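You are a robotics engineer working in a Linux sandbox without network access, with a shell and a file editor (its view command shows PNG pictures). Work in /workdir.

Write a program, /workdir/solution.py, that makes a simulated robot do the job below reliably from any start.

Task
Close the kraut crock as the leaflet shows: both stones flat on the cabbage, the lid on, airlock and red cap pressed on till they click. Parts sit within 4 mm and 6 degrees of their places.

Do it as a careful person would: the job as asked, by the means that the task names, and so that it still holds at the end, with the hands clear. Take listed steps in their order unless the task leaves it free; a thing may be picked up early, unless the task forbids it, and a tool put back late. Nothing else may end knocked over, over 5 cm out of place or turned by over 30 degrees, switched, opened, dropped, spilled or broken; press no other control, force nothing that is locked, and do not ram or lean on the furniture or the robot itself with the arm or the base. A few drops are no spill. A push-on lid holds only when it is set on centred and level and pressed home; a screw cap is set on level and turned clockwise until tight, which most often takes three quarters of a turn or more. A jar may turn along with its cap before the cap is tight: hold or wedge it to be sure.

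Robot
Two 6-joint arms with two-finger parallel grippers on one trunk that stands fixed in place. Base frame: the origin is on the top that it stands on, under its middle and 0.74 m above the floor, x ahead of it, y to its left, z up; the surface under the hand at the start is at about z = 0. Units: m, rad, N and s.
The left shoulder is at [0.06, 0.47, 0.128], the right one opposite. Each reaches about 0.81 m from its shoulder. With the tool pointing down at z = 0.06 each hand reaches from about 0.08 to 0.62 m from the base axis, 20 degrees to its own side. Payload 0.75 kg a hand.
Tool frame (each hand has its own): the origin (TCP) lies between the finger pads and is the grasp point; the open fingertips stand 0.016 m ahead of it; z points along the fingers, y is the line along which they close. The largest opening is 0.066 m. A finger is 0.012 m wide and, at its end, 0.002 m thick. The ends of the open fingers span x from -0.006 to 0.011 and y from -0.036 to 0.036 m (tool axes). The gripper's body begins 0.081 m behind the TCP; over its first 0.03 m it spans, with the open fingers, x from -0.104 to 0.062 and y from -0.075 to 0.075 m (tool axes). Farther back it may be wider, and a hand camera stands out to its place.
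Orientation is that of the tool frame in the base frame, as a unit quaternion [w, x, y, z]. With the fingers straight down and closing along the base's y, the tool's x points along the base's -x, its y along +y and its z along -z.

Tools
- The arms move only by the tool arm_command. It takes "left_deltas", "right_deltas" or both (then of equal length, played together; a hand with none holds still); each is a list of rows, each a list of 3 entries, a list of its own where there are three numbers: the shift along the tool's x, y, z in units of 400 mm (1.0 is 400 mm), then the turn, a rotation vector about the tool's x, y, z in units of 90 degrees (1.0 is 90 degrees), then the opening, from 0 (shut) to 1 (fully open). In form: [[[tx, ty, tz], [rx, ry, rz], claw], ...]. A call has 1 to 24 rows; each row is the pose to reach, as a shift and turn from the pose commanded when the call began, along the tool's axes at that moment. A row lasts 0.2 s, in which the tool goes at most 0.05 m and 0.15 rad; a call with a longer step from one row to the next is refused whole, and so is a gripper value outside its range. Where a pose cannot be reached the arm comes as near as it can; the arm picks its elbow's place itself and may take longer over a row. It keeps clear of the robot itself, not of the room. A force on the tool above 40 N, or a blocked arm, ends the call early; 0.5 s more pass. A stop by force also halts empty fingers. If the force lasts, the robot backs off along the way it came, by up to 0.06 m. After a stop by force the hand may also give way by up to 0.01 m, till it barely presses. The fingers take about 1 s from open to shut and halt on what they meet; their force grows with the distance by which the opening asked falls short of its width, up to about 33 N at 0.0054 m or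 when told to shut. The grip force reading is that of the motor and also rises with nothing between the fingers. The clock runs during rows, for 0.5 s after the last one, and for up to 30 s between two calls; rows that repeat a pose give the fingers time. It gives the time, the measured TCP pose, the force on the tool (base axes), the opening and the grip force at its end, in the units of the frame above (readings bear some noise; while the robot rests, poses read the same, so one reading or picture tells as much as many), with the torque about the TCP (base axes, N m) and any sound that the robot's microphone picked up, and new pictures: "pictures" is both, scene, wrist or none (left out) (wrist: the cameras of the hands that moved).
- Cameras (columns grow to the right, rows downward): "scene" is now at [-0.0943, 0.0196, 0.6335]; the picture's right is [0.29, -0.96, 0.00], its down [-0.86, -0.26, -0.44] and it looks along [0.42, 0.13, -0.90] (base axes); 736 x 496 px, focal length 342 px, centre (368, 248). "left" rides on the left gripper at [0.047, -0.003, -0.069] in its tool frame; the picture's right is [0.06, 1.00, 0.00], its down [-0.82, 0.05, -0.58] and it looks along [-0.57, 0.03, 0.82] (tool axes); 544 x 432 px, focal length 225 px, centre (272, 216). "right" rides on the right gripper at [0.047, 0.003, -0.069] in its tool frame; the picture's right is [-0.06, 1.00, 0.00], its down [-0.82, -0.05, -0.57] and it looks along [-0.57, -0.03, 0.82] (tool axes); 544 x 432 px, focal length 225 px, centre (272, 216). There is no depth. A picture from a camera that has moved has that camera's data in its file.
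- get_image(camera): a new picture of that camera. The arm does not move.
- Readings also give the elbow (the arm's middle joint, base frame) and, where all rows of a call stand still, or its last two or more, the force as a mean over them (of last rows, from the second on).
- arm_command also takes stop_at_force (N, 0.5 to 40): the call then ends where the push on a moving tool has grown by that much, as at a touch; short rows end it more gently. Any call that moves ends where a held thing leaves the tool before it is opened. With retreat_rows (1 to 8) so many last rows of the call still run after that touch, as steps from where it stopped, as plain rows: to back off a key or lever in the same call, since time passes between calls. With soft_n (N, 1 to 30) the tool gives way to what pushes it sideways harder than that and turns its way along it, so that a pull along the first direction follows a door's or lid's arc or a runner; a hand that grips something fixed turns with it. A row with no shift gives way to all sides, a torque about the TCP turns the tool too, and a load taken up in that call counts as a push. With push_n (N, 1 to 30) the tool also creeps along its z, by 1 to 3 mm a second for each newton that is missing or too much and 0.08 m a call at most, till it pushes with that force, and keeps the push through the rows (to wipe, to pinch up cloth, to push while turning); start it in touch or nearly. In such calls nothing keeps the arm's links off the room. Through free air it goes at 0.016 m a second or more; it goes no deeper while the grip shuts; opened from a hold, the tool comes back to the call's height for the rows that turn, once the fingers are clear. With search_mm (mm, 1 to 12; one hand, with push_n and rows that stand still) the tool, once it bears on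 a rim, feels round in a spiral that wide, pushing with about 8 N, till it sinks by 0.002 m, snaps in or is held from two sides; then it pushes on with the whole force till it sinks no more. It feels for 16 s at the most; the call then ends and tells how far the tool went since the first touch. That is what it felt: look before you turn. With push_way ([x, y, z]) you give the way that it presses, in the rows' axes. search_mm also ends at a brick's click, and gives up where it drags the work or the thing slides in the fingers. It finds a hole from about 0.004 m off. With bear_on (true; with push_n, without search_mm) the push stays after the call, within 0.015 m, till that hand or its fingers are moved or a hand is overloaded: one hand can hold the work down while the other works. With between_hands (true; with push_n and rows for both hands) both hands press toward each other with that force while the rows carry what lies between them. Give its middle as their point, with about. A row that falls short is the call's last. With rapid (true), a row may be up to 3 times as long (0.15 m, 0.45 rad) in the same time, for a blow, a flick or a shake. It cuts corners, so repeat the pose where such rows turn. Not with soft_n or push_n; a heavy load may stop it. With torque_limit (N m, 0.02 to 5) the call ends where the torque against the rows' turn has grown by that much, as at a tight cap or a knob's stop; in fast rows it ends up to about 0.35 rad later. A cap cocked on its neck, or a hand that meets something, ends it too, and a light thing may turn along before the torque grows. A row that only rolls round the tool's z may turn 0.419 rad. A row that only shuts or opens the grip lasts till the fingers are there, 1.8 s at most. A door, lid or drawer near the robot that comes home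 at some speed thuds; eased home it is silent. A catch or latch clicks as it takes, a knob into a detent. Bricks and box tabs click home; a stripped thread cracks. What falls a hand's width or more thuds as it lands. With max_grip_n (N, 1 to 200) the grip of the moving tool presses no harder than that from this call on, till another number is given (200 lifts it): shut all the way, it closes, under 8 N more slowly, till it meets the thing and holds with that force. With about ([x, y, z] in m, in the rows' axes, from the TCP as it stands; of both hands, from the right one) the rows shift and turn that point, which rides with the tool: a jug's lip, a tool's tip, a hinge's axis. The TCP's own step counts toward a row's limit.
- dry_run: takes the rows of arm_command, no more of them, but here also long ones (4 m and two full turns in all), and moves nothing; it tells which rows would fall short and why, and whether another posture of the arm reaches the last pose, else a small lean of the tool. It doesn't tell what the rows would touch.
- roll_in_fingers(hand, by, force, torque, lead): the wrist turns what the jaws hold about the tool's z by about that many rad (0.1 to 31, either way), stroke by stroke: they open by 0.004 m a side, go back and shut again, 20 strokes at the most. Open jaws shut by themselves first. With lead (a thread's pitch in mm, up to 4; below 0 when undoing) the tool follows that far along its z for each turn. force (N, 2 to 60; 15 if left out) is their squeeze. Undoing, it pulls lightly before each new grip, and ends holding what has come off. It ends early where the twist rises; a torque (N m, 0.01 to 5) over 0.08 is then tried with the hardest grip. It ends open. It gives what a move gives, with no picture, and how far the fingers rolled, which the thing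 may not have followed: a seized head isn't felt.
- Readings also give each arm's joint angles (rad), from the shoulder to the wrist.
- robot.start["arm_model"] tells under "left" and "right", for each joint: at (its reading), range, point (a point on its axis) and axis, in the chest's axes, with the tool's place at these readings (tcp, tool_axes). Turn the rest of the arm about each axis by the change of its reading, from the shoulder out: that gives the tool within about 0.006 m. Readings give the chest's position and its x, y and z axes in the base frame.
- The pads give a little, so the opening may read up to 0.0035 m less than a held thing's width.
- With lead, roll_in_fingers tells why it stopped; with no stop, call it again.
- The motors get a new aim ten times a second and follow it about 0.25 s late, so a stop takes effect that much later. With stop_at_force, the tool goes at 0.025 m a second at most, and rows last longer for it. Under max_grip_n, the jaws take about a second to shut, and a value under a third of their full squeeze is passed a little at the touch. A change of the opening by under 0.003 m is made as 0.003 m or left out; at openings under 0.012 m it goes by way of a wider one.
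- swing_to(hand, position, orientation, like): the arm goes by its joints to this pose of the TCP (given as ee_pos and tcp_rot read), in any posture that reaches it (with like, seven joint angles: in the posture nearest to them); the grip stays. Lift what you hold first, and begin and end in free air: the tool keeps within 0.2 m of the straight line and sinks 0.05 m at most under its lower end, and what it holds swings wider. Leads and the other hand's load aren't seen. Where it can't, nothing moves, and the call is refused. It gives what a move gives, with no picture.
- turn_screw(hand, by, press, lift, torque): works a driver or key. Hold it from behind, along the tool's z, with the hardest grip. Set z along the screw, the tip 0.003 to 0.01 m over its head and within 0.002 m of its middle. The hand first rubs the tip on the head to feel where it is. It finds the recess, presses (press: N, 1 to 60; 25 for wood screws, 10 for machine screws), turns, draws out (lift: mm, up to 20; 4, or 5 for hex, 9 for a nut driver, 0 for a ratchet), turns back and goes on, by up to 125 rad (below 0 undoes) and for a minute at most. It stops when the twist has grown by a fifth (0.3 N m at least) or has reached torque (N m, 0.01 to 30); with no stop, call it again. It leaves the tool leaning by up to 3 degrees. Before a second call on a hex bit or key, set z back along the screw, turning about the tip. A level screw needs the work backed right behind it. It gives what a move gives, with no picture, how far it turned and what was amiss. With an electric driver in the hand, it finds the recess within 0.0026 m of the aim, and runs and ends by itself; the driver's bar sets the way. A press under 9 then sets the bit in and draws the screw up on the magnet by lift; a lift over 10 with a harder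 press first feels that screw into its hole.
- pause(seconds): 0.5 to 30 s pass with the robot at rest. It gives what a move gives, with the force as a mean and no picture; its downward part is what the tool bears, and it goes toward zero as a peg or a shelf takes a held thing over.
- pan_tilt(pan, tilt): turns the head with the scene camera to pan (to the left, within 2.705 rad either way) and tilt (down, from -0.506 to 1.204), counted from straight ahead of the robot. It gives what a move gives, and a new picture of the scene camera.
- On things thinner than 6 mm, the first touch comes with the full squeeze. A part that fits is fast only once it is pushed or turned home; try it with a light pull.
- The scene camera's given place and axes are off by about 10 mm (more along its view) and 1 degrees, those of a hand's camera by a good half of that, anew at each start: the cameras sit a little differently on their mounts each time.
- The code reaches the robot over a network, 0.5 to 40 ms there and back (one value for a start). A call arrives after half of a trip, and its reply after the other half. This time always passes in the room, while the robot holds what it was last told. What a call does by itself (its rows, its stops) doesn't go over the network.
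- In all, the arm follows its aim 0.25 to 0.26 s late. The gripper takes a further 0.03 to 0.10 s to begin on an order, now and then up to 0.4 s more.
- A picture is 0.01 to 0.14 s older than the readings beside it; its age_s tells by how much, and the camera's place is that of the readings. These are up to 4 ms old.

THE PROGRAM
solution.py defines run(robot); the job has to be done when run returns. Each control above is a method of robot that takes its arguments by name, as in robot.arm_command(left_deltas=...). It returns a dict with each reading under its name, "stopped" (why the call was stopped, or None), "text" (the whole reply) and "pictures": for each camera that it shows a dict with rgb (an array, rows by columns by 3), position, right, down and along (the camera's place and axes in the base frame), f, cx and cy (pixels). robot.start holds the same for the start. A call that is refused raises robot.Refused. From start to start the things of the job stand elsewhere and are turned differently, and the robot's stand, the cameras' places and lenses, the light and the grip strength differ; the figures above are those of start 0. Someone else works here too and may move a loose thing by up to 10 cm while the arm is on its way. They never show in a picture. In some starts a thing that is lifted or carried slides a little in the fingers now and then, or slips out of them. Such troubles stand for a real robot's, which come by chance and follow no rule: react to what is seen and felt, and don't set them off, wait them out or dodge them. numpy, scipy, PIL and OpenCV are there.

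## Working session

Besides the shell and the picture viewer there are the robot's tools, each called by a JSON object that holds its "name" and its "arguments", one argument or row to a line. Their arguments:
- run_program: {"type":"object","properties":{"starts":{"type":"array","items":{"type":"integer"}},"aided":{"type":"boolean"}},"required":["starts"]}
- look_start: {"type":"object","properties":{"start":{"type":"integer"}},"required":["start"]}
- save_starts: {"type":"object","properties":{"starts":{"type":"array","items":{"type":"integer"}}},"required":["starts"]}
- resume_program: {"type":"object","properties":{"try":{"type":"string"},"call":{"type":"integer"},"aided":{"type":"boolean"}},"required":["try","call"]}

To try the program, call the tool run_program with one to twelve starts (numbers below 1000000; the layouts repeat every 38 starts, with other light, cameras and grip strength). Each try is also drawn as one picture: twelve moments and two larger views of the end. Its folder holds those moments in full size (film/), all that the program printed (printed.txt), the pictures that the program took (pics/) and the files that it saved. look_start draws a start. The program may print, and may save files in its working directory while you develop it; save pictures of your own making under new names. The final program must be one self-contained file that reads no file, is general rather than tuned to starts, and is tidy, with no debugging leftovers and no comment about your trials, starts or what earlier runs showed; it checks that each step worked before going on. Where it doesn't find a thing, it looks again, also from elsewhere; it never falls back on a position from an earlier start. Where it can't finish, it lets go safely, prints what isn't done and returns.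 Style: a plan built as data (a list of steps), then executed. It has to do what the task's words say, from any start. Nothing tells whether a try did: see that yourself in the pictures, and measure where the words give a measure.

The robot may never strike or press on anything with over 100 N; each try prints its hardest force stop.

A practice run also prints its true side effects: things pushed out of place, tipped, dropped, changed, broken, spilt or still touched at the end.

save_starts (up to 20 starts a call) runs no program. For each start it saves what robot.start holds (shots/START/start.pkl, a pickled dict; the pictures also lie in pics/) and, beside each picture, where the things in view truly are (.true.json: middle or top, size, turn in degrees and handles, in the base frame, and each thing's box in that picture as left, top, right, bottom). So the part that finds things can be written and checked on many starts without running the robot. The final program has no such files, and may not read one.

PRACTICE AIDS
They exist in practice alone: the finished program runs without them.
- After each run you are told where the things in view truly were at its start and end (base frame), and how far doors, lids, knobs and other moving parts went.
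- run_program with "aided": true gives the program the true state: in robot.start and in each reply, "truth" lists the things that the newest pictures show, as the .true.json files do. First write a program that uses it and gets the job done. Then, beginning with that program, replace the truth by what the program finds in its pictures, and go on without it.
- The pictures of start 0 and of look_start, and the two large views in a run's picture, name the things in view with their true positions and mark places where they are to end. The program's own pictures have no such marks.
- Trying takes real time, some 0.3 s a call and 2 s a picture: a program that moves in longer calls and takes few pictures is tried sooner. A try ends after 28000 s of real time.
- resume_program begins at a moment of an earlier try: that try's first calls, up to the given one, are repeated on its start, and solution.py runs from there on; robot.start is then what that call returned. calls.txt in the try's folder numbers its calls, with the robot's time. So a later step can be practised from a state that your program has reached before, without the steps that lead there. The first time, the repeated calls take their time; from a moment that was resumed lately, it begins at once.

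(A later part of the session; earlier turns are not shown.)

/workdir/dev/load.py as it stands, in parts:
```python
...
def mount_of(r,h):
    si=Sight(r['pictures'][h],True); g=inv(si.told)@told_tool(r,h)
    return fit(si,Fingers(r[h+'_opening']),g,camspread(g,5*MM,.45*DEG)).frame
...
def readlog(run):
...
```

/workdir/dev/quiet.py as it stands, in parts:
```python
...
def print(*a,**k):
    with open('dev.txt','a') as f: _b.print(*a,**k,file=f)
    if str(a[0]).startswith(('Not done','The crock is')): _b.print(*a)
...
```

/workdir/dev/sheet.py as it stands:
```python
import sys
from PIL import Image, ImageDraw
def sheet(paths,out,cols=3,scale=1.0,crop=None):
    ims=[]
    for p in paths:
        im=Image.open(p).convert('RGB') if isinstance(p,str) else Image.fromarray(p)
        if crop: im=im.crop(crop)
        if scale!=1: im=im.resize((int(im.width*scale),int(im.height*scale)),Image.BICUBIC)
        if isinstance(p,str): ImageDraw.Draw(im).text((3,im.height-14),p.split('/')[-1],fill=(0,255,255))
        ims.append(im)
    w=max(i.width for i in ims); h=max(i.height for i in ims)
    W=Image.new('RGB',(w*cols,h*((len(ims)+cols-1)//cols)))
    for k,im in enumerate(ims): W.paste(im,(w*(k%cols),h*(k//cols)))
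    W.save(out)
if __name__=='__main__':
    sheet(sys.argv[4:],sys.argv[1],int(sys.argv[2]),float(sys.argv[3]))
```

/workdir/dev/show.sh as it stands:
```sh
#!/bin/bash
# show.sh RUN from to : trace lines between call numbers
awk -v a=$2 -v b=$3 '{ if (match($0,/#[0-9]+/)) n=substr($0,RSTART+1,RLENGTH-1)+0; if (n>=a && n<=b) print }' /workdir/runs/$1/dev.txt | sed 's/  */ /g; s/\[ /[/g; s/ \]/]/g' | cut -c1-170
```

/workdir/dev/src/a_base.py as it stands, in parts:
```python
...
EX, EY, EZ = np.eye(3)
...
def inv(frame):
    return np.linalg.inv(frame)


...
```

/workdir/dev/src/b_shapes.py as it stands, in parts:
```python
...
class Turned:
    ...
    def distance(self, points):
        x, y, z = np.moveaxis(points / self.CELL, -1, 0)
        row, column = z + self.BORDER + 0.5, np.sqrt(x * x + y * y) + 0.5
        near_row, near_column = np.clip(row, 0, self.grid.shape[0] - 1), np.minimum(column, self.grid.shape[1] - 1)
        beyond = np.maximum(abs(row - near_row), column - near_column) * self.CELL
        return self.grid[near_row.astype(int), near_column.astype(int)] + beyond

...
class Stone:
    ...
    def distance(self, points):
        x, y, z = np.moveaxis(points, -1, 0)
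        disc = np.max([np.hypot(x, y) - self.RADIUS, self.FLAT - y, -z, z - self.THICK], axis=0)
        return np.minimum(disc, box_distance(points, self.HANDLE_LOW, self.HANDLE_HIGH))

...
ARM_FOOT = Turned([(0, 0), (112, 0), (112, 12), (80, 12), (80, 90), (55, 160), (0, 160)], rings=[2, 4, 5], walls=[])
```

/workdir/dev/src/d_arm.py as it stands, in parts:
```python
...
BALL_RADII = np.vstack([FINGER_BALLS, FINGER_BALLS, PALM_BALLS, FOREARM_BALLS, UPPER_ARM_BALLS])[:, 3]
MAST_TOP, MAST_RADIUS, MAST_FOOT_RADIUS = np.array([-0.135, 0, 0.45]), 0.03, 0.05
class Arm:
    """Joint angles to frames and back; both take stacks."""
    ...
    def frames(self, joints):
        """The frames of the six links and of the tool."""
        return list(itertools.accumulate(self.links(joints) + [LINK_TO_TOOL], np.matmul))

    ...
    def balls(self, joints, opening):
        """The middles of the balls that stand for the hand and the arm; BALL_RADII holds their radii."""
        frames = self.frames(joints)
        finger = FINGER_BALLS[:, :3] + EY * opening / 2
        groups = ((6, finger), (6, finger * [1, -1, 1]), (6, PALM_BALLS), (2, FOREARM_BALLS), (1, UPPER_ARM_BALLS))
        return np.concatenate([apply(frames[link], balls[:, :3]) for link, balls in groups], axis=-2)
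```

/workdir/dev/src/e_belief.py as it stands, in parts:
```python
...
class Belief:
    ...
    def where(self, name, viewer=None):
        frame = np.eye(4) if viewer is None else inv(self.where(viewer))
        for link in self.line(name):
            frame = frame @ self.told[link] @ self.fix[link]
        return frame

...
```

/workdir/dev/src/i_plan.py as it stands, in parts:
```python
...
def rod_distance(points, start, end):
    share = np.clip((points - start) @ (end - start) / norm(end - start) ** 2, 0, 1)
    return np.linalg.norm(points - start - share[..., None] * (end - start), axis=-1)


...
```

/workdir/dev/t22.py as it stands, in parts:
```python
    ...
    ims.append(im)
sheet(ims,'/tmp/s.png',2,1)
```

```bash
cd /workdir/dev; cat > t25.py <<'E'
from load import *
import re,collections
from scipy.optimize import minimize
D=sum([pickle.load(open(f,'rb')) for f in glob.glob('../runs/015_*/dry.pkl')],[])
D=[(q,'body' in t) for q,t in D if t.startswith('every') or "row 4 (row 4: the arm would meet" in t]
Q=np.array([d[0] for d in D]); Y=np.array([d[1] for d in D]); A=Arm([.06,-.47,.128]); B=A.balls(Q,.066)[:,:26]; R=BALL_RADII[:26]
foot=(ARM_FOOT.distance(B-A.foot[:3,3])-R); mast=rod_distance(B,0*EZ,1.4*MAST_TOP)-.04-R
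F=A.frames(Q)[1]; Bl=np.einsum('nij,nkj->nki',inv(F)[:,:3,:3],B)+inv(F)[:,None,:3,3]; up=rod_distance(Bl,0*EZ,.3*EZ)-R
near=foot.min(1)<mast.min(1)
for name,g,m in(('foot',foot.min(1),near),('upper',up.min(1),near),('mast',mast.min(1),~near)):
    print(name,[(int(a*1e3),int(Y[m&(g>a)&(g<=a+.01)].sum()),int((m&(g>a)&(g<=a+.01)).sum())) for a in np.arange(-.02,.09,.01)])
d=B-A.foot[:3,3]
def model(p): 
    r=np.hypot(d[...,0],d[...,1]); 
    cyl=lambda rr,h:(np.hypot(np.maximum(r-rr,0),np.maximum(d[...,2]-h,0))+np.minimum(np.maximum(r-rr,d[...,2]-h),0)-R).min(1)
    return np.min([cyl(p[0],p[1]),cyl(p[2],p[3]),up.min(1)-p[4]],0)
r=minimize(lambda p:np.logaddexp(0,np.where(Y,1,-1)*model(p)/.004)[near].mean(),[.13,.03,.09,.16,.04],method='Nelder-Mead'); print(r.x,r.fun); g=model(r.x);m=near
print([(int(a*1e3),int(Y[m&(g>a)&(g<=a+.005)].sum()),int((m&(g>a)&(g<=a+.005)).sum())) for a in np.arange(-.03,.04,.005)])
E
python t25.py
```

```text
foot [(-20, 25, 41), (-10, 129, 154), (0, 69, 101), (9, 52, 105), (20, 27, 108), (30, 3, 103), (39, 0, 122), (50, 0, 102), (60, 0, 0), (69, 0, 0), (80, 0, 0)]
upper [(-20, 0, 0), (-10, 0, 0), (0, 0, 0), (9, 0, 0), (20, 0, 0), (30, 3, 6), (39, 4, 14), (50, 22, 44), (60, 60, 91), (69, 51, 83), (80, 62, 113)]
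mast [(-20, 13, 16), (-10, 20, 29), (0, 14, 31), (9, 10, 53), (20, 0, 50), (30, 0, 75), (39, 0, 50), (50, 0, 52), (60, 0, 0), (69, 0, 0), (80, 0, 0)]
[0.123 0.038 0.116 0.083 0.039] 0.13789956930489075
[(-30, 29, 29), (-24, 45, 45), (-19, 39, 39), (-14, 46, 47), (-9, 43, 46), (-4, 31, 46), (0, 17, 53), (5, 7, 50), (10, 0, 59), (15, 0, 56), (20, 2, 51), (25, 0, 40), (30, 0, 44), (35, 0, 33), (40, 0, 24)]
```

```bash
cd /workdir/dev; ./show.sh 014_start2 156 176 | grep -v "stops so" | grep -E "cap|travel|grip" | cut -c1-140; cat > t26.py <<'E'
from load import *
L=readlog('014_start2'); ims=[]
for i in (153,155,157,160,165,168,170,172,174,177):
    for c,p in L[i][2]['pictures'].items():
        im=p['rgb']; a=np.log((im[...,0]+8.)/(im[...,1]+8.)); a=cv2.GaussianBlur(a*(im[...,0]>120),(0,0),3 if c=='scene' else 8)
        if c=='scene': a[:250]=0
        y,x=np.unravel_index(a.argmax(),a.shape); h=25 if c=='scene' else 80; s=150/h
        o=cv2.warpAffine(im,np.array([[s,0,150-s*x],[0,s,150-s*y]]),(300,300),flags=cv2.INTER_CUBIC); cv2.putText(o,str(i),(4,16),0,.55,(0,255,255),2); ims.append(o)
sheet(ims,'/tmp/s.png',5,.9)
E
python t26.py
```

```text
 see #157 r cap True q0.91 sh1.00 sur [27 27] [-0.4 -0.1 1.4 -2.7 -1.7 -0.8] true [164 -384 7] t0 err [-7.6 3.1 0.]
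 grip #158 0.0 -> 37.8 32.4
 see #160 r cap True q0.86 sh0.77 sur [1 1] [0.1 -0.1 0.2 -1.3 -1.5 -0.7] true [164 -383 47] t0 err [-8.1 2. -0.6]
cap: the right hand was stopped: stopped in row 9 (right hand): the held thing left the tool; the commanded pose is now the measured one
 grip #164 10.0 -> 10.1 0.1
ATTEMPT cap #165 t 256.0 cpu 43
 find #166 s cap merit 1.86 q0.89 sh1.00 [175. -339. 7.]
 choose cap right tool z [0.06, -0.34, -0.94] 
 travel #167 r [171.3 -317.1 169.] [1.19, -0.35, 2.17, -0.26, 1.57, 2.58] miss [-6. -10. 8. 2. -7. -8.]
 see #168 r cap True q0.89 sh1.00 sur [5 5] [1.7 2.4 4.6 -0.8 0.7 1.1] true [183 -343 7] t180 err [-7. 2.1 0.]
 choose cap right tool z [0.06, -0.34, -0.94] 
 travel #169 r [171.8 -316.6 86.4] [1.18, -0.23, 2.37, -0.27, 1.26, 2.65] miss [-13. 0. 8. 3. -13. -21.]
 see #170 r cap True q0.94 sh1.00 sur [1 1] [-0.5 -0.4 1. -0.4 -0.3 -0.5] true [183 -343 7] t180 err [-7. 1.9 0.]
 see #172 r cap True q0.92 sh1.00 sur [1 1] [0.3 0. 0.7 -0.3 -0. -0.] true [183 -343 7] t180 err [-6.9 1.9 0.]
 see #174 r cap True q0.87 sh1.00 sur [0 0] [-0.1 -0.1 0.2 0. -0.1 -0.1] true [183 -343 7] t180 err [-6.9 1.9 0.]
 grip #175 0.0 -> 37.6 32.5
```

View /tmp/s.png

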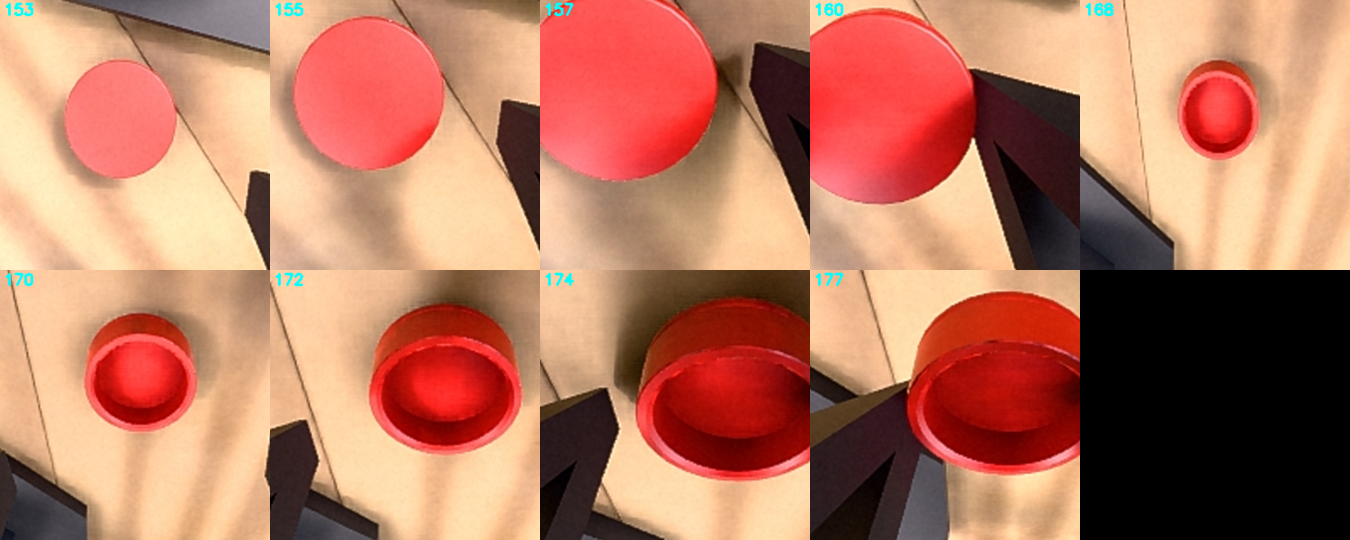

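```bash
cd /workdir/dev; wc -l src/*.py; cat build.sh
```

```text
   91 src/a_base.py
  156 src/b_shapes.py
  201 src/c_fit.py
   85 src/d_arm.py
   96 src/e_belief.py
  179 src/f_rig.py
  120 src/g_kinds.py
  110 src/h_world.py
  133 src/i_plan.py
  317 src/j_job.py
 1488 total
#!/bin/bash
# usage: build.sh [extra dev files...]
cd /workdir/dev; cat src/*.py "$@" > ../solution.py; python -m py_compile ../solution.py
```

```bash
cd /workdir/dev; cat src/a_base.py src/b_shapes.py src/c_fit.py
```

```text
import contextlib
import itertools
from typing import NamedTuple

import cv2
import numpy as np
from scipy.spatial.transform import Rotation

EX, EY, EZ = np.eye(3)
DEG = np.pi / 180
MM = 0.001


# ---------------------------------------------------------------- geometry

def rot(vector):
    return cv2.Rodrigues(np.asarray(vector, float).reshape(3, 1))[0]


def rotvec(matrix):
    return Rotation.from_matrix(matrix).as_rotvec()


def spin(axis, angles):
    """Rotations about x, y or z (axis 0, 1 or 2), one for each angle."""
    first, second = (axis + 1) % 3, (axis + 2) % 3
    out = np.zeros(np.shape(angles) + (3, 3))
    out[..., axis, axis] = 1
    out[..., first, first] = out[..., second, second] = np.cos(angles)
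    out[..., second, first], out[..., first, second] = np.sin(angles), -np.sin(angles)
    return out


def pose(rotation=None, place=(0, 0, 0)):
    """A 4 x 4 frame, or a stack of them."""
    rotation = np.eye(3) if rotation is None else rotation
    out = np.zeros(np.broadcast_shapes(np.shape(rotation)[:-2], np.shape(place)[:-1]) + (4, 4))
    out[..., :3, :3], out[..., :3, 3], out[..., 3, 3] = rotation, place, 1
    return out


def inv(frame):
    return np.linalg.inv(frame)


def apply(frame, points):
    place = frame[:3, 3] if frame.ndim == 2 else frame[..., None, :3, 3]
    return np.asarray(points) @ np.swapaxes(frame[..., :3, :3], -1, -2) + place


def nudged(frame, twist):
    """The frame shifted by twist[:3] and turned about its own origin by twist[3:] (outer axes)."""
    return pose(rot(twist[3:]) @ frame[:3, :3], frame[:3, 3] + twist[:3])


def shifted(frame, offset):
    return pose(frame[..., :3, :3], frame[..., :3, 3] + offset)


def backed(frame, distance):
    """The frame drawn back along its own z."""
    return frame @ pose(None, -EZ * distance)


def twist_between(start, end):
    return np.r_[end[:3, 3] - start[:3, 3], rotvec(end[:3, :3] @ start[:3, :3].T)]


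def norm(vector):
    return float(np.linalg.norm(vector))


def unit(vectors):
    return vectors / (np.linalg.norm(vectors, axis=-1, keepdims=True) + 1e-12)


def heading(angle):
    return np.array([np.cos(angle), np.sin(angle), 0.0])


def bearing(vector):
    return float(np.arctan2(vector[1], vector[0]))


def wrapped(angle):
    return (angle + np.pi) % (2 * np.pi) - np.pi


def tilt_of(frame):
    return float(np.arccos(np.clip(frame[2, 2], -1, 1)))


# ---------------------------------------------------------------- shapes of the parts

def stroke(start, end, count):
    """Points and directions along a straight edge."""
    share = (np.arange(count)[:, None] + 0.5) / count
    return start + share * (end - start), np.tile(unit(end - start), (count, 1))


def circle(radius, middle, spacing):
    """Points and directions along a level ring."""
    count = int(np.clip(2 * np.pi * radius / spacing, 14, 110))
    frames = spin(2, np.arange(count) * 2 * np.pi / count)
    return frames[..., 0] * radius + middle, frames[..., 1]


def joined(pieces):
    return np.vstack([piece[0] for piece in pieces]), np.vstack([piece[1] for piece in pieces])


def box_distance(points, low, high):
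    x, y, z = np.moveaxis(np.maximum(low - points, points - high), -1, 0)
    return np.maximum(np.maximum(x, y), z)


class Turned:
    """A body of revolution about z, from its (radius, height) profile in millimetres."""

    CELL, BORDER = 0.25 * MM, 400

    def __init__(self, profile, rings, walls):
        self.profile, self.rings, self.walls = np.array(profile, float) * MM, rings, walls
        cells = self.profile / self.CELL + [0, self.BORDER]
        body = np.zeros(cells.max(0).astype(int)[::-1] + self.BORDER, np.uint8)
        cv2.fillPoly(body, [np.round(cells * 16).astype(np.int32)], 1, shift=4)
        outside, inside = (cv2.distanceTransform(side, cv2.DIST_L2, 5) for side in (1 - body, body))
        self.grid = (outside - inside) * self.CELL

    def distance(self, points):
        x, y, z = np.moveaxis(points / self.CELL, -1, 0)
        row, column = z + self.BORDER + 0.5, np.sqrt(x * x + y * y) + 0.5
        near_row, near_column = np.clip(row, 0, self.grid.shape[0] - 1), np.minimum(column, self.grid.shape[1] - 1)
        beyond = np.maximum(abs(row - near_row), column - near_column) * self.CELL
        return self.grid[near_row.astype(int), near_column.astype(int)] + beyond

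    def edges(self, eye, spacing):
        pieces = [circle(radius, EZ * height, spacing) for radius, height in self.profile[self.rings]]
        for wall in self.walls:
            (r0, z0), (r1, z1) = self.profile[wall:wall + 2]
            cosine = (r0 + (r1 - r0) * (eye[2] - z0) / (z1 - z0)) / max(norm(eye[:2]), 1e-9)
            for side in (1, -1) if abs(cosine) < 1 else ():
                out = heading(bearing(eye) + side * np.arccos(cosine))
                count = int(np.clip(abs(z1 - z0) / spacing, 2, 30))
                pieces.append(stroke(out * r0 + EZ * z0, out * r1 + EZ * z1, count))
        return joined(pieces)


class Stone:
    """A half disc with a handle; the origin is the middle of its circle, on its underside."""

    RADIUS, FLAT, THICK = 67.7 * MM, 2.2 * MM, 14 * MM
    HANDLE_LOW = np.array([-21.0, 23.6, 13.0]) * MM
    HANDLE_HIGH = np.array([21.0, 36.4, 30.6]) * MM

    def distance(self, points):
        x, y, z = np.moveaxis(points, -1, 0)
        disc = np.max([np.hypot(x, y) - self.RADIUS, self.FLAT - y, -z, z - self.THICK], axis=0)
        return np.minimum(disc, box_distance(points, self.HANDLE_LOW, self.HANDLE_HIGH))

    def edges(self, eye, spacing):
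        first = np.arcsin(self.FLAT / self.RADIUS)
        corner = np.array([self.RADIUS * np.cos(first), self.FLAT, 0])
        angle = np.linspace(first + 0.04, np.pi - first - 0.04, int(np.clip(0.2 / spacing, 20, 70)))
        pieces = []
        for height in (0.9 * MM, self.THICK):
            ring = np.c_[np.cos(angle), np.sin(angle), 0 * angle]
            pieces.append((ring * self.RADIUS + EZ * height, np.cross(EZ, ring)))
            pieces.append(stroke(corner + EZ * height, corner * [-1, 1, 1] + EZ * height, len(angle) * 2 // 3))
        (x0, y0, _), (x1, y1, top) = self.HANDLE_LOW, self.HANDLE_HIGH
        box = np.array([(x0, y0, top), (x1, y0, top), (x1, y1, top), (x0, y1, top)])
        for start, end in zip(box, np.roll(box, 1, 0)):
            pieces.append(stroke(start, end, int(np.clip(norm(end - start) / spacing, 2, 12))))
        return joined(pieces)


class Slab:
    """A box with the origin in the middle of its underside, and rings (x, y, radius) on its top."""

    def __init__(self, size, rings):
        self.size, self.rings = np.array(size) * MM, np.array(rings) * MM
        self.corners = self.size * [(-0.5, -0.5, 1), (0.5, -0.5, 1), (0.5, 0.5, 1), (-0.5, 0.5, 1)]

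    def distance(self, points):
        return box_distance(points, self.corners[0] * [1, 1, 0], self.corners[2])

    def edges(self, eye, spacing):
        pieces = [circle(radius, (x, y, self.size[2]), spacing) for x, y, radius in self.rings]
        for start, end in zip(self.corners, np.roll(self.corners, 1, 0)):
            pieces.append(stroke(start, end, int(np.clip(norm(end - start) / spacing, 6, 30))))
        return joined(pieces)


class Fingers:
    """The outline of both fingers at one opening, in the tool's frame."""

    TIP_NEAR, TIP_FAR = np.array([7.83, 0, 16]) * MM, np.array([-2.13, 0, 16]) * MM
    BACK_START, BACK_END = np.array([7.83, 1.59, 16]) * MM, np.array([14.02, 15.4, -15]) * MM
    PAD_END = np.array([-22.24, 5.56, -40]) * MM

    def __init__(self, opening):
        self.opening = opening

    def on(self, side, point):
        return (point + EY * self.opening / 2) * [1, side, 1]

    def distance(self, points):
        return np.ones(points.shape[:-1])

    def edges(self, eye, spacing):
        lines = ((self.BACK_START, self.BACK_END, 24), (self.TIP_NEAR, self.TIP_FAR, 8),
                 (self.TIP_FAR, self.PAD_END, 28))
        pieces = [stroke(self.on(side, a), self.on(side, b), count) for a, b, count in lines for side in (1, -1)]
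        return joined([(points[1:-1], ways[1:-1]) for points, ways in pieces])

    def shadow(self, sight, tool):
        """The part of the picture that the fingers hide; tool is their frame as the camera has it."""
        mask = np.zeros(sight.rgb.shape[:2], np.uint8)
        knee = self.BACK_START + 1.6 * (self.BACK_END - self.BACK_START)
        heel = self.TIP_FAR + 1.35 * (self.PAD_END - self.TIP_FAR)
        for side in (1, -1):
            corners = [knee + EY * 0.1, knee, self.BACK_START, self.TIP_NEAR, self.TIP_FAR, heel, heel + EY * 0.1]
            outline = sight.pixels(apply(tool, [self.on(side, corner) for corner in corners]))
            cv2.fillPoly(mask, [np.round(outline).astype(np.int32)], 1)
        return cv2.dilate(mask, np.ones((11, 11), np.uint8)) > 0


def hull(shape):
    """Points round the outside of a shape, down to its underside."""
    points = shape.edges(EZ, 0.03)[0]
    return np.vstack([points, points * [1, 1, 0]])


CROCK = Turned([(0, 0), (75, 0), (79, 5.6), (79, 122.8), (77.05, 125), (72.9, 125), (71.05, 122.8), (70.4, 72),
                (0, 72)],
               rings=[2, 3, 4, 5, 6, 7], walls=[2])
LID = Turned([(0, 0), (69, 0), (69, 8), (79, 8), (79, 11), (76.1, 15), (19.7, 21), (19.75, 35.9), (17.8, 37.8),
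              (10.35, 37.8), (10.35, 39), (6.3, 39), (4.7, 37.5), (4.7, 20), (0, 20)],
             rings=[4, 5, 6, 7, 8, 10, 11, 12], walls=[6])
AIRLOCK = Turned([(0, 0), (3.45, 0), (4.47, 3.2), (4.47, 19.6), (10.8, 19.6), (16, 24.5), (16, 48.65), (16, 50.1),
                  (16, 76), (0, 76)], rings=[1, 4, 5, 6, 7, 8], walls=[1, 2, 4, 5, 7])
CAP = Turned([(0, 0), (19.5, 0), (19.5, 13.2), (18.3, 14), (0, 14)], rings=[1, 2], walls=[1])
STONE = Stone()
BLOCK = Slab((70, 60, 28), rings=[(0, 0, 5)])
LEAFLET = Slab((420, 300, 2), rings=[(126, -83.5, 52), (126, -83.5, 12.5)])

ARM_FOOT = Turned([(0, 0), (112, 0), (112, 12), (80, 12), (80, 90), (55, 160), (0, 160)], rings=[2, 4, 5], walls=[])

# ---------------------------------------------------------------- fitting a shape to a picture

RAY_STEPS = np.r_[np.geomspace(0.6, 8, 10), np.arange(10, 260, 3.0)] * MM
WAYS = 8


def camera_frame(picture):
    left, _, right = np.linalg.svd(np.array([picture['right'], picture['down'], picture['along']]).T)
    return pose(left @ right, picture['position'])


def sample(image, pixels):
    pixels = pixels.astype(np.float32)
    return cv2.remap(image, pixels[..., 0], pixels[..., 1], cv2.INTER_LINEAR, borderMode=cv2.BORDER_REPLICATE)


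class Sight:
    """One picture with its lens, its edges and the part of it that is hidden."""

    def __init__(self, picture, darks_only=False):
        self.rgb = np.asarray(picture['rgb'])
        self.focal, self.middle = picture['f'], np.array([picture['cx'], picture['cy']]) - 0.5
        self.told = camera_frame(picture)
        self.smooth = cv2.GaussianBlur(self.rgb.astype(np.float32), (0, 0), 0.7)
        red, green, blue = cv2.split(self.smooth)
        grey = (red + green + blue) / 3
        self.level = cv2.GaussianBlur(grey, (0, 0), 4) + 40
        self.tone = np.dstack([grey, 1.2 * (red - green), green - blue])
        if darks_only:
            self.tone = np.dstack([0.3 * np.clip(red, 45, 190), 0 * red, 0 * red])
        self.hidden = np.zeros(grey.shape, bool)
        self._ridges = {}

    def pixels(self, points):
        return self.middle + self.focal * points[..., :2] / np.maximum(points[..., 2:], 1e-3)

    def shows(self, pixels):
        rows, columns = self.hidden.shape
        inside = ((pixels > 3) & (pixels < [columns - 4, rows - 4])).all(-1)
        inside[inside] = ~self.hidden[pixels[inside][:, 1].astype(int), pixels[inside][:, 0].astype(int)]
        return inside

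    def silhouettes(self, clouds):
        """The part of the picture that lies within any of these clouds of points (camera frame)."""
        mask = np.zeros(self.hidden.shape, np.uint8)
        for points in clouds:
            corners = self.pixels(points[points[:, 2] > 0.02]).round().astype(np.int32)
            if len(corners):
                cv2.fillConvexPoly(mask, cv2.convexHull(corners), 1)
        return mask > 0

    def _thin_edges(self):
        gx, gy = (cv2.Sobel(self.tone, -1, *order, scale=1 / 8) for order in ((1, 0), (0, 1)))
        xx, yy, xy = (cv2.GaussianBlur(product.sum(2), (0, 0), 0.6) for product in (gx * gx, gy * gy, gx * gy))
        angle = 0.5 * np.arctan2(2 * xy, xx - yy)
        strength = np.sqrt(np.hypot(xx - yy, 2 * xy))
        grid = np.dstack(np.meshgrid(np.arange(angle.shape[1]), np.arange(angle.shape[0])))
        across = np.dstack([np.cos(angle), np.sin(angle)])
        crest = strength >= np.maximum(sample(strength, grid + across), sample(strength, grid - across))
        weight = crest * np.tanh(np.maximum(strength / self.level - 0.01, 0) / 0.05)
        return [(weight * np.maximum(np.cos(2 * (angle - way * np.pi / WAYS)), 0) ** 6).astype(np.float32)
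                for way in range(WAYS)]

    def ridges(self, blur):
        """How near an edge of each direction lies to each pixel, from 0 to 1."""
        if 0 not in self._ridges:
            self._ridges[0] = self._thin_edges()
        if blur not in self._ridges:
            maps = np.tanh(np.array([cv2.GaussianBlur(thin, (0, 0), blur) for thin in self._ridges[0]]) * 3 * blur)
            maps[:, self.hidden] = maps[:, [0, -1]] = maps[:, :, [0, -1]] = 0.25
            self._ridges[blur] = maps
        return self._ridges[blur]

    def nearest_edges(self, pixels, normals, reach):
        """For each point, the offset along its normal to the edge there, and how clear that edge is."""
        steps = np.arange(-reach - 1, reach + 1.01, 0.5)
        line = pixels[:, None] + normals[:, None] * steps[None, :, None]
        along = (normals[:, ::-1] * [-1.5, 1.5])[:, None]
        tones = sum(sample(self.tone, line + side * along) for side in (-1, 0, 1)) / 3
        slope = np.linalg.norm(tones[:, 2:] - tones[:, :-2], axis=2) / sample(self.level, pixels[:, None])
        peak = (slope[:, 1:-1] > slope[:, :-2]) & (slope[:, 1:-1] >= slope[:, 2:])
        merit = peak * np.tanh(slope[:, 1:-1] / 0.1) * np.exp(-(steps[2:-2] / reach) ** 2)
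        best = merit.argmax(1)
        before, top, after = (slope[np.arange(len(best)), best + k] for k in range(3))
        offset = steps[best + 2] + 0.25 * np.clip((before - after) / (before - 2 * top + after - 1e-9), -1, 1)
        return offset, peak.any(1) * np.clip((top - 0.012) / 0.04, 0, 1)


def unscreened(points, screens):
    """Which points (camera frame) no screen hides; screens are (shape, frame) pairs."""
    length = np.linalg.norm(points, axis=1, keepdims=True)
    rays = points[:, None] * (1 - np.minimum(RAY_STEPS / length, 1))[..., None]
    clear = np.ones(len(points), bool)
    for shape, frame in screens:
        clear &= shape.distance(apply(inv(frame), rays)).min(1) > -0.3 * MM
    return clear


class Outline:
    """The edge points of a shape that a camera can see, and how a twist of the shape moves them."""

    def __init__(self, sight, shape, frame, screens, margin=0):
        points, ways = shape.edges(inv(frame)[:3, 3], 5 * max(frame[2, 3], 0.07) / sight.focal)
        points, ways = apply(frame, points), ways @ frame[:3, :3].T
        pixels = sight.pixels(points)
        facing = unscreened(points, [(shape, frame)])
        keep = (abs(pixels - sight.middle) < sight.middle + margin).all(1) if margin else sight.shows(pixels)
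        keep &= facing & (points[:, 2] > 0.02)
        keep[keep] = unscreened(points[keep], screens)
        self.points, self.pixels, self.share = points[keep], pixels[keep], keep.sum() / max(facing.sum(), 1)
        self.normals = unit(sight.pixels(self.points + 1e-4 * ways[keep]) - self.pixels)[:, ::-1] * [1, -1]
        self.levers = self.points - frame[:3, 3]
        depth = self.points[:, 2:]
        slant = -(self.normals * self.points[:, :2]).sum(1, keepdims=True) / depth
        push = np.hstack([self.normals, slant]) * sight.focal / depth
        self.jacobian = np.hstack([push, np.cross(self.levers, push)])

    def scores(self, sight, twists, blur):
        pick = slice(None, None, 1 + len(self.points) // 160)
        moves = np.concatenate([np.broadcast_to(np.eye(3)[:, None], (3, len(self.points[pick]), 3)),
                                np.cross(np.eye(3)[:, None], self.levers[pick])]).reshape(6, -1)
        points = self.points[pick] + (twists @ moves).reshape(len(twists), -1, 3)
        ridges = sight.ridges(blur)
        column, row = np.clip(sight.pixels(points) + 0.5, 0, np.array(ridges.shape[:0:-1]) - 1).astype(int).T
        way = np.round(np.arctan2(self.normals[pick, 1], self.normals[pick, 0]) * WAYS / np.pi).astype(int) % WAYS
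        return ridges[way[:, None], row, column].mean(0)


class Match(NamedTuple):
    frame: np.ndarray
    share: float = 0.0  # how much of the outline is in view
    quality: float = 0.0  # how much of that lies on edges
    information: np.ndarray = None  # what the edges tell about a twist of the frame
    pull: np.ndarray = None
    bias: np.ndarray = None  # the covariance of the error that blur and shading add


def root(covariance):
    values, vectors = np.linalg.eigh(covariance)
    return vectors * np.sqrt(np.maximum(values, 0))


def polish(sight, shape, frame, guess, stiffness, screens):
    for reach in (3, 2, 1.5, 1.5):
        outline = Outline(sight, shape, frame, screens)
        if len(outline.points) < 12:
            return Match(frame)
        offset, clarity = sight.nearest_edges(outline.pixels, outline.normals, reach)
        trust = 1 / (0.35 ** 2 * max(1, len(offset) / 40))
        step = np.zeros(6)
        for scale in (reach, reach / 1.5, reach / 2, reach / 2):
            weight = clarity * trust / (1 + ((offset - outline.jacobian @ step) / scale) ** 2) ** 2
            information = outline.jacobian.T @ (outline.jacobian * weight[:, None])
            pull = outline.jacobian.T @ (weight * offset)
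            step = np.linalg.solve(information + stiffness, pull + stiffness @ twist_between(frame, guess))
        frame = nudged(frame, step)
    quality = np.mean(np.sqrt(clarity) * np.exp(-((offset - outline.jacobian @ step) / 0.9) ** 2))
    pixel, size = frame[2, 3] / sight.focal, norm(outline.points.std(0))
    ray = np.r_[frame[:3, 3] * 0.25 * pixel / size, 0, 0, 0]
    bias = np.diag(np.repeat([0.1 * MM + 0.25 * pixel, 0.1 * DEG + 0.3 * pixel / size], 3) ** 2) + np.outer(ray, ray)
    return Match(frame, outline.share, quality, information, pull - information @ step, bias)


def fit(sight, shape, guess, spread, screens=()):
    """The frame of the shape (camera axes) near guess, whose twist has the covariance spread."""
    random = np.random.default_rng(0)
    spread = spread + np.diag([(0.1 * MM) ** 2] * 3 + [(0.05 * DEG) ** 2] * 3)
    stiffness = np.linalg.inv(spread)
    outline = Outline(sight, shape, guess, screens, margin=15)
    if len(outline.points) < 12:
        return Match(guess)
    motion = outline.jacobian.T @ outline.jacobian / len(outline.points)
    play = np.sqrt(np.trace(motion @ spread))
    blurs = [blur for blur in (6, 4, 2.5, 1.5) if blur < play / 1.5] + [1]

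    def merit(twists, blur):
        return outline.scores(sight, twists, blur) - 0.006 * ((twists @ stiffness) * twists).sum(1)

    twists = random.normal(size=(int(np.clip(400 * play, 400, 6000)), 6)) @ root(spread).T * 1.3
    twists = twists[np.argsort(-merit(twists, blurs[0]))]
    seeds = []
    while len(seeds) < 10 and len(twists):
        seeds.append(twists[0])
        apart = twists - twists[0]
        twists = twists[((apart @ motion) * apart).sum(1) > (1.2 * blurs[0]) ** 2]
    seeds = np.array(seeds)
    for blur in np.repeat(blurs, 3):
        steps = random.normal(size=(80, 6)) @ root(np.linalg.inv(2 * stiffness + 5 * motion / blur ** 2)).T
        trials = seeds[:, None] + steps * np.linspace(0, 1.5, 80)[:, None]
        merits = merit(trials.reshape(-1, 6), blur).reshape(len(seeds), -1)
        seeds = trials[np.arange(len(seeds)), merits.argmax(1)]
    matches = [polish(sight, shape, nudged(guess, seed), guess, stiffness, screens)
               for seed in seeds[np.argsort(-merits.max(1))[:3]]]

    def worth(match):
        twist = twist_between(guess, match.frame)
        return match.quality - 0.004 * twist @ stiffness @ twist

    return max(matches, key=worth)
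```

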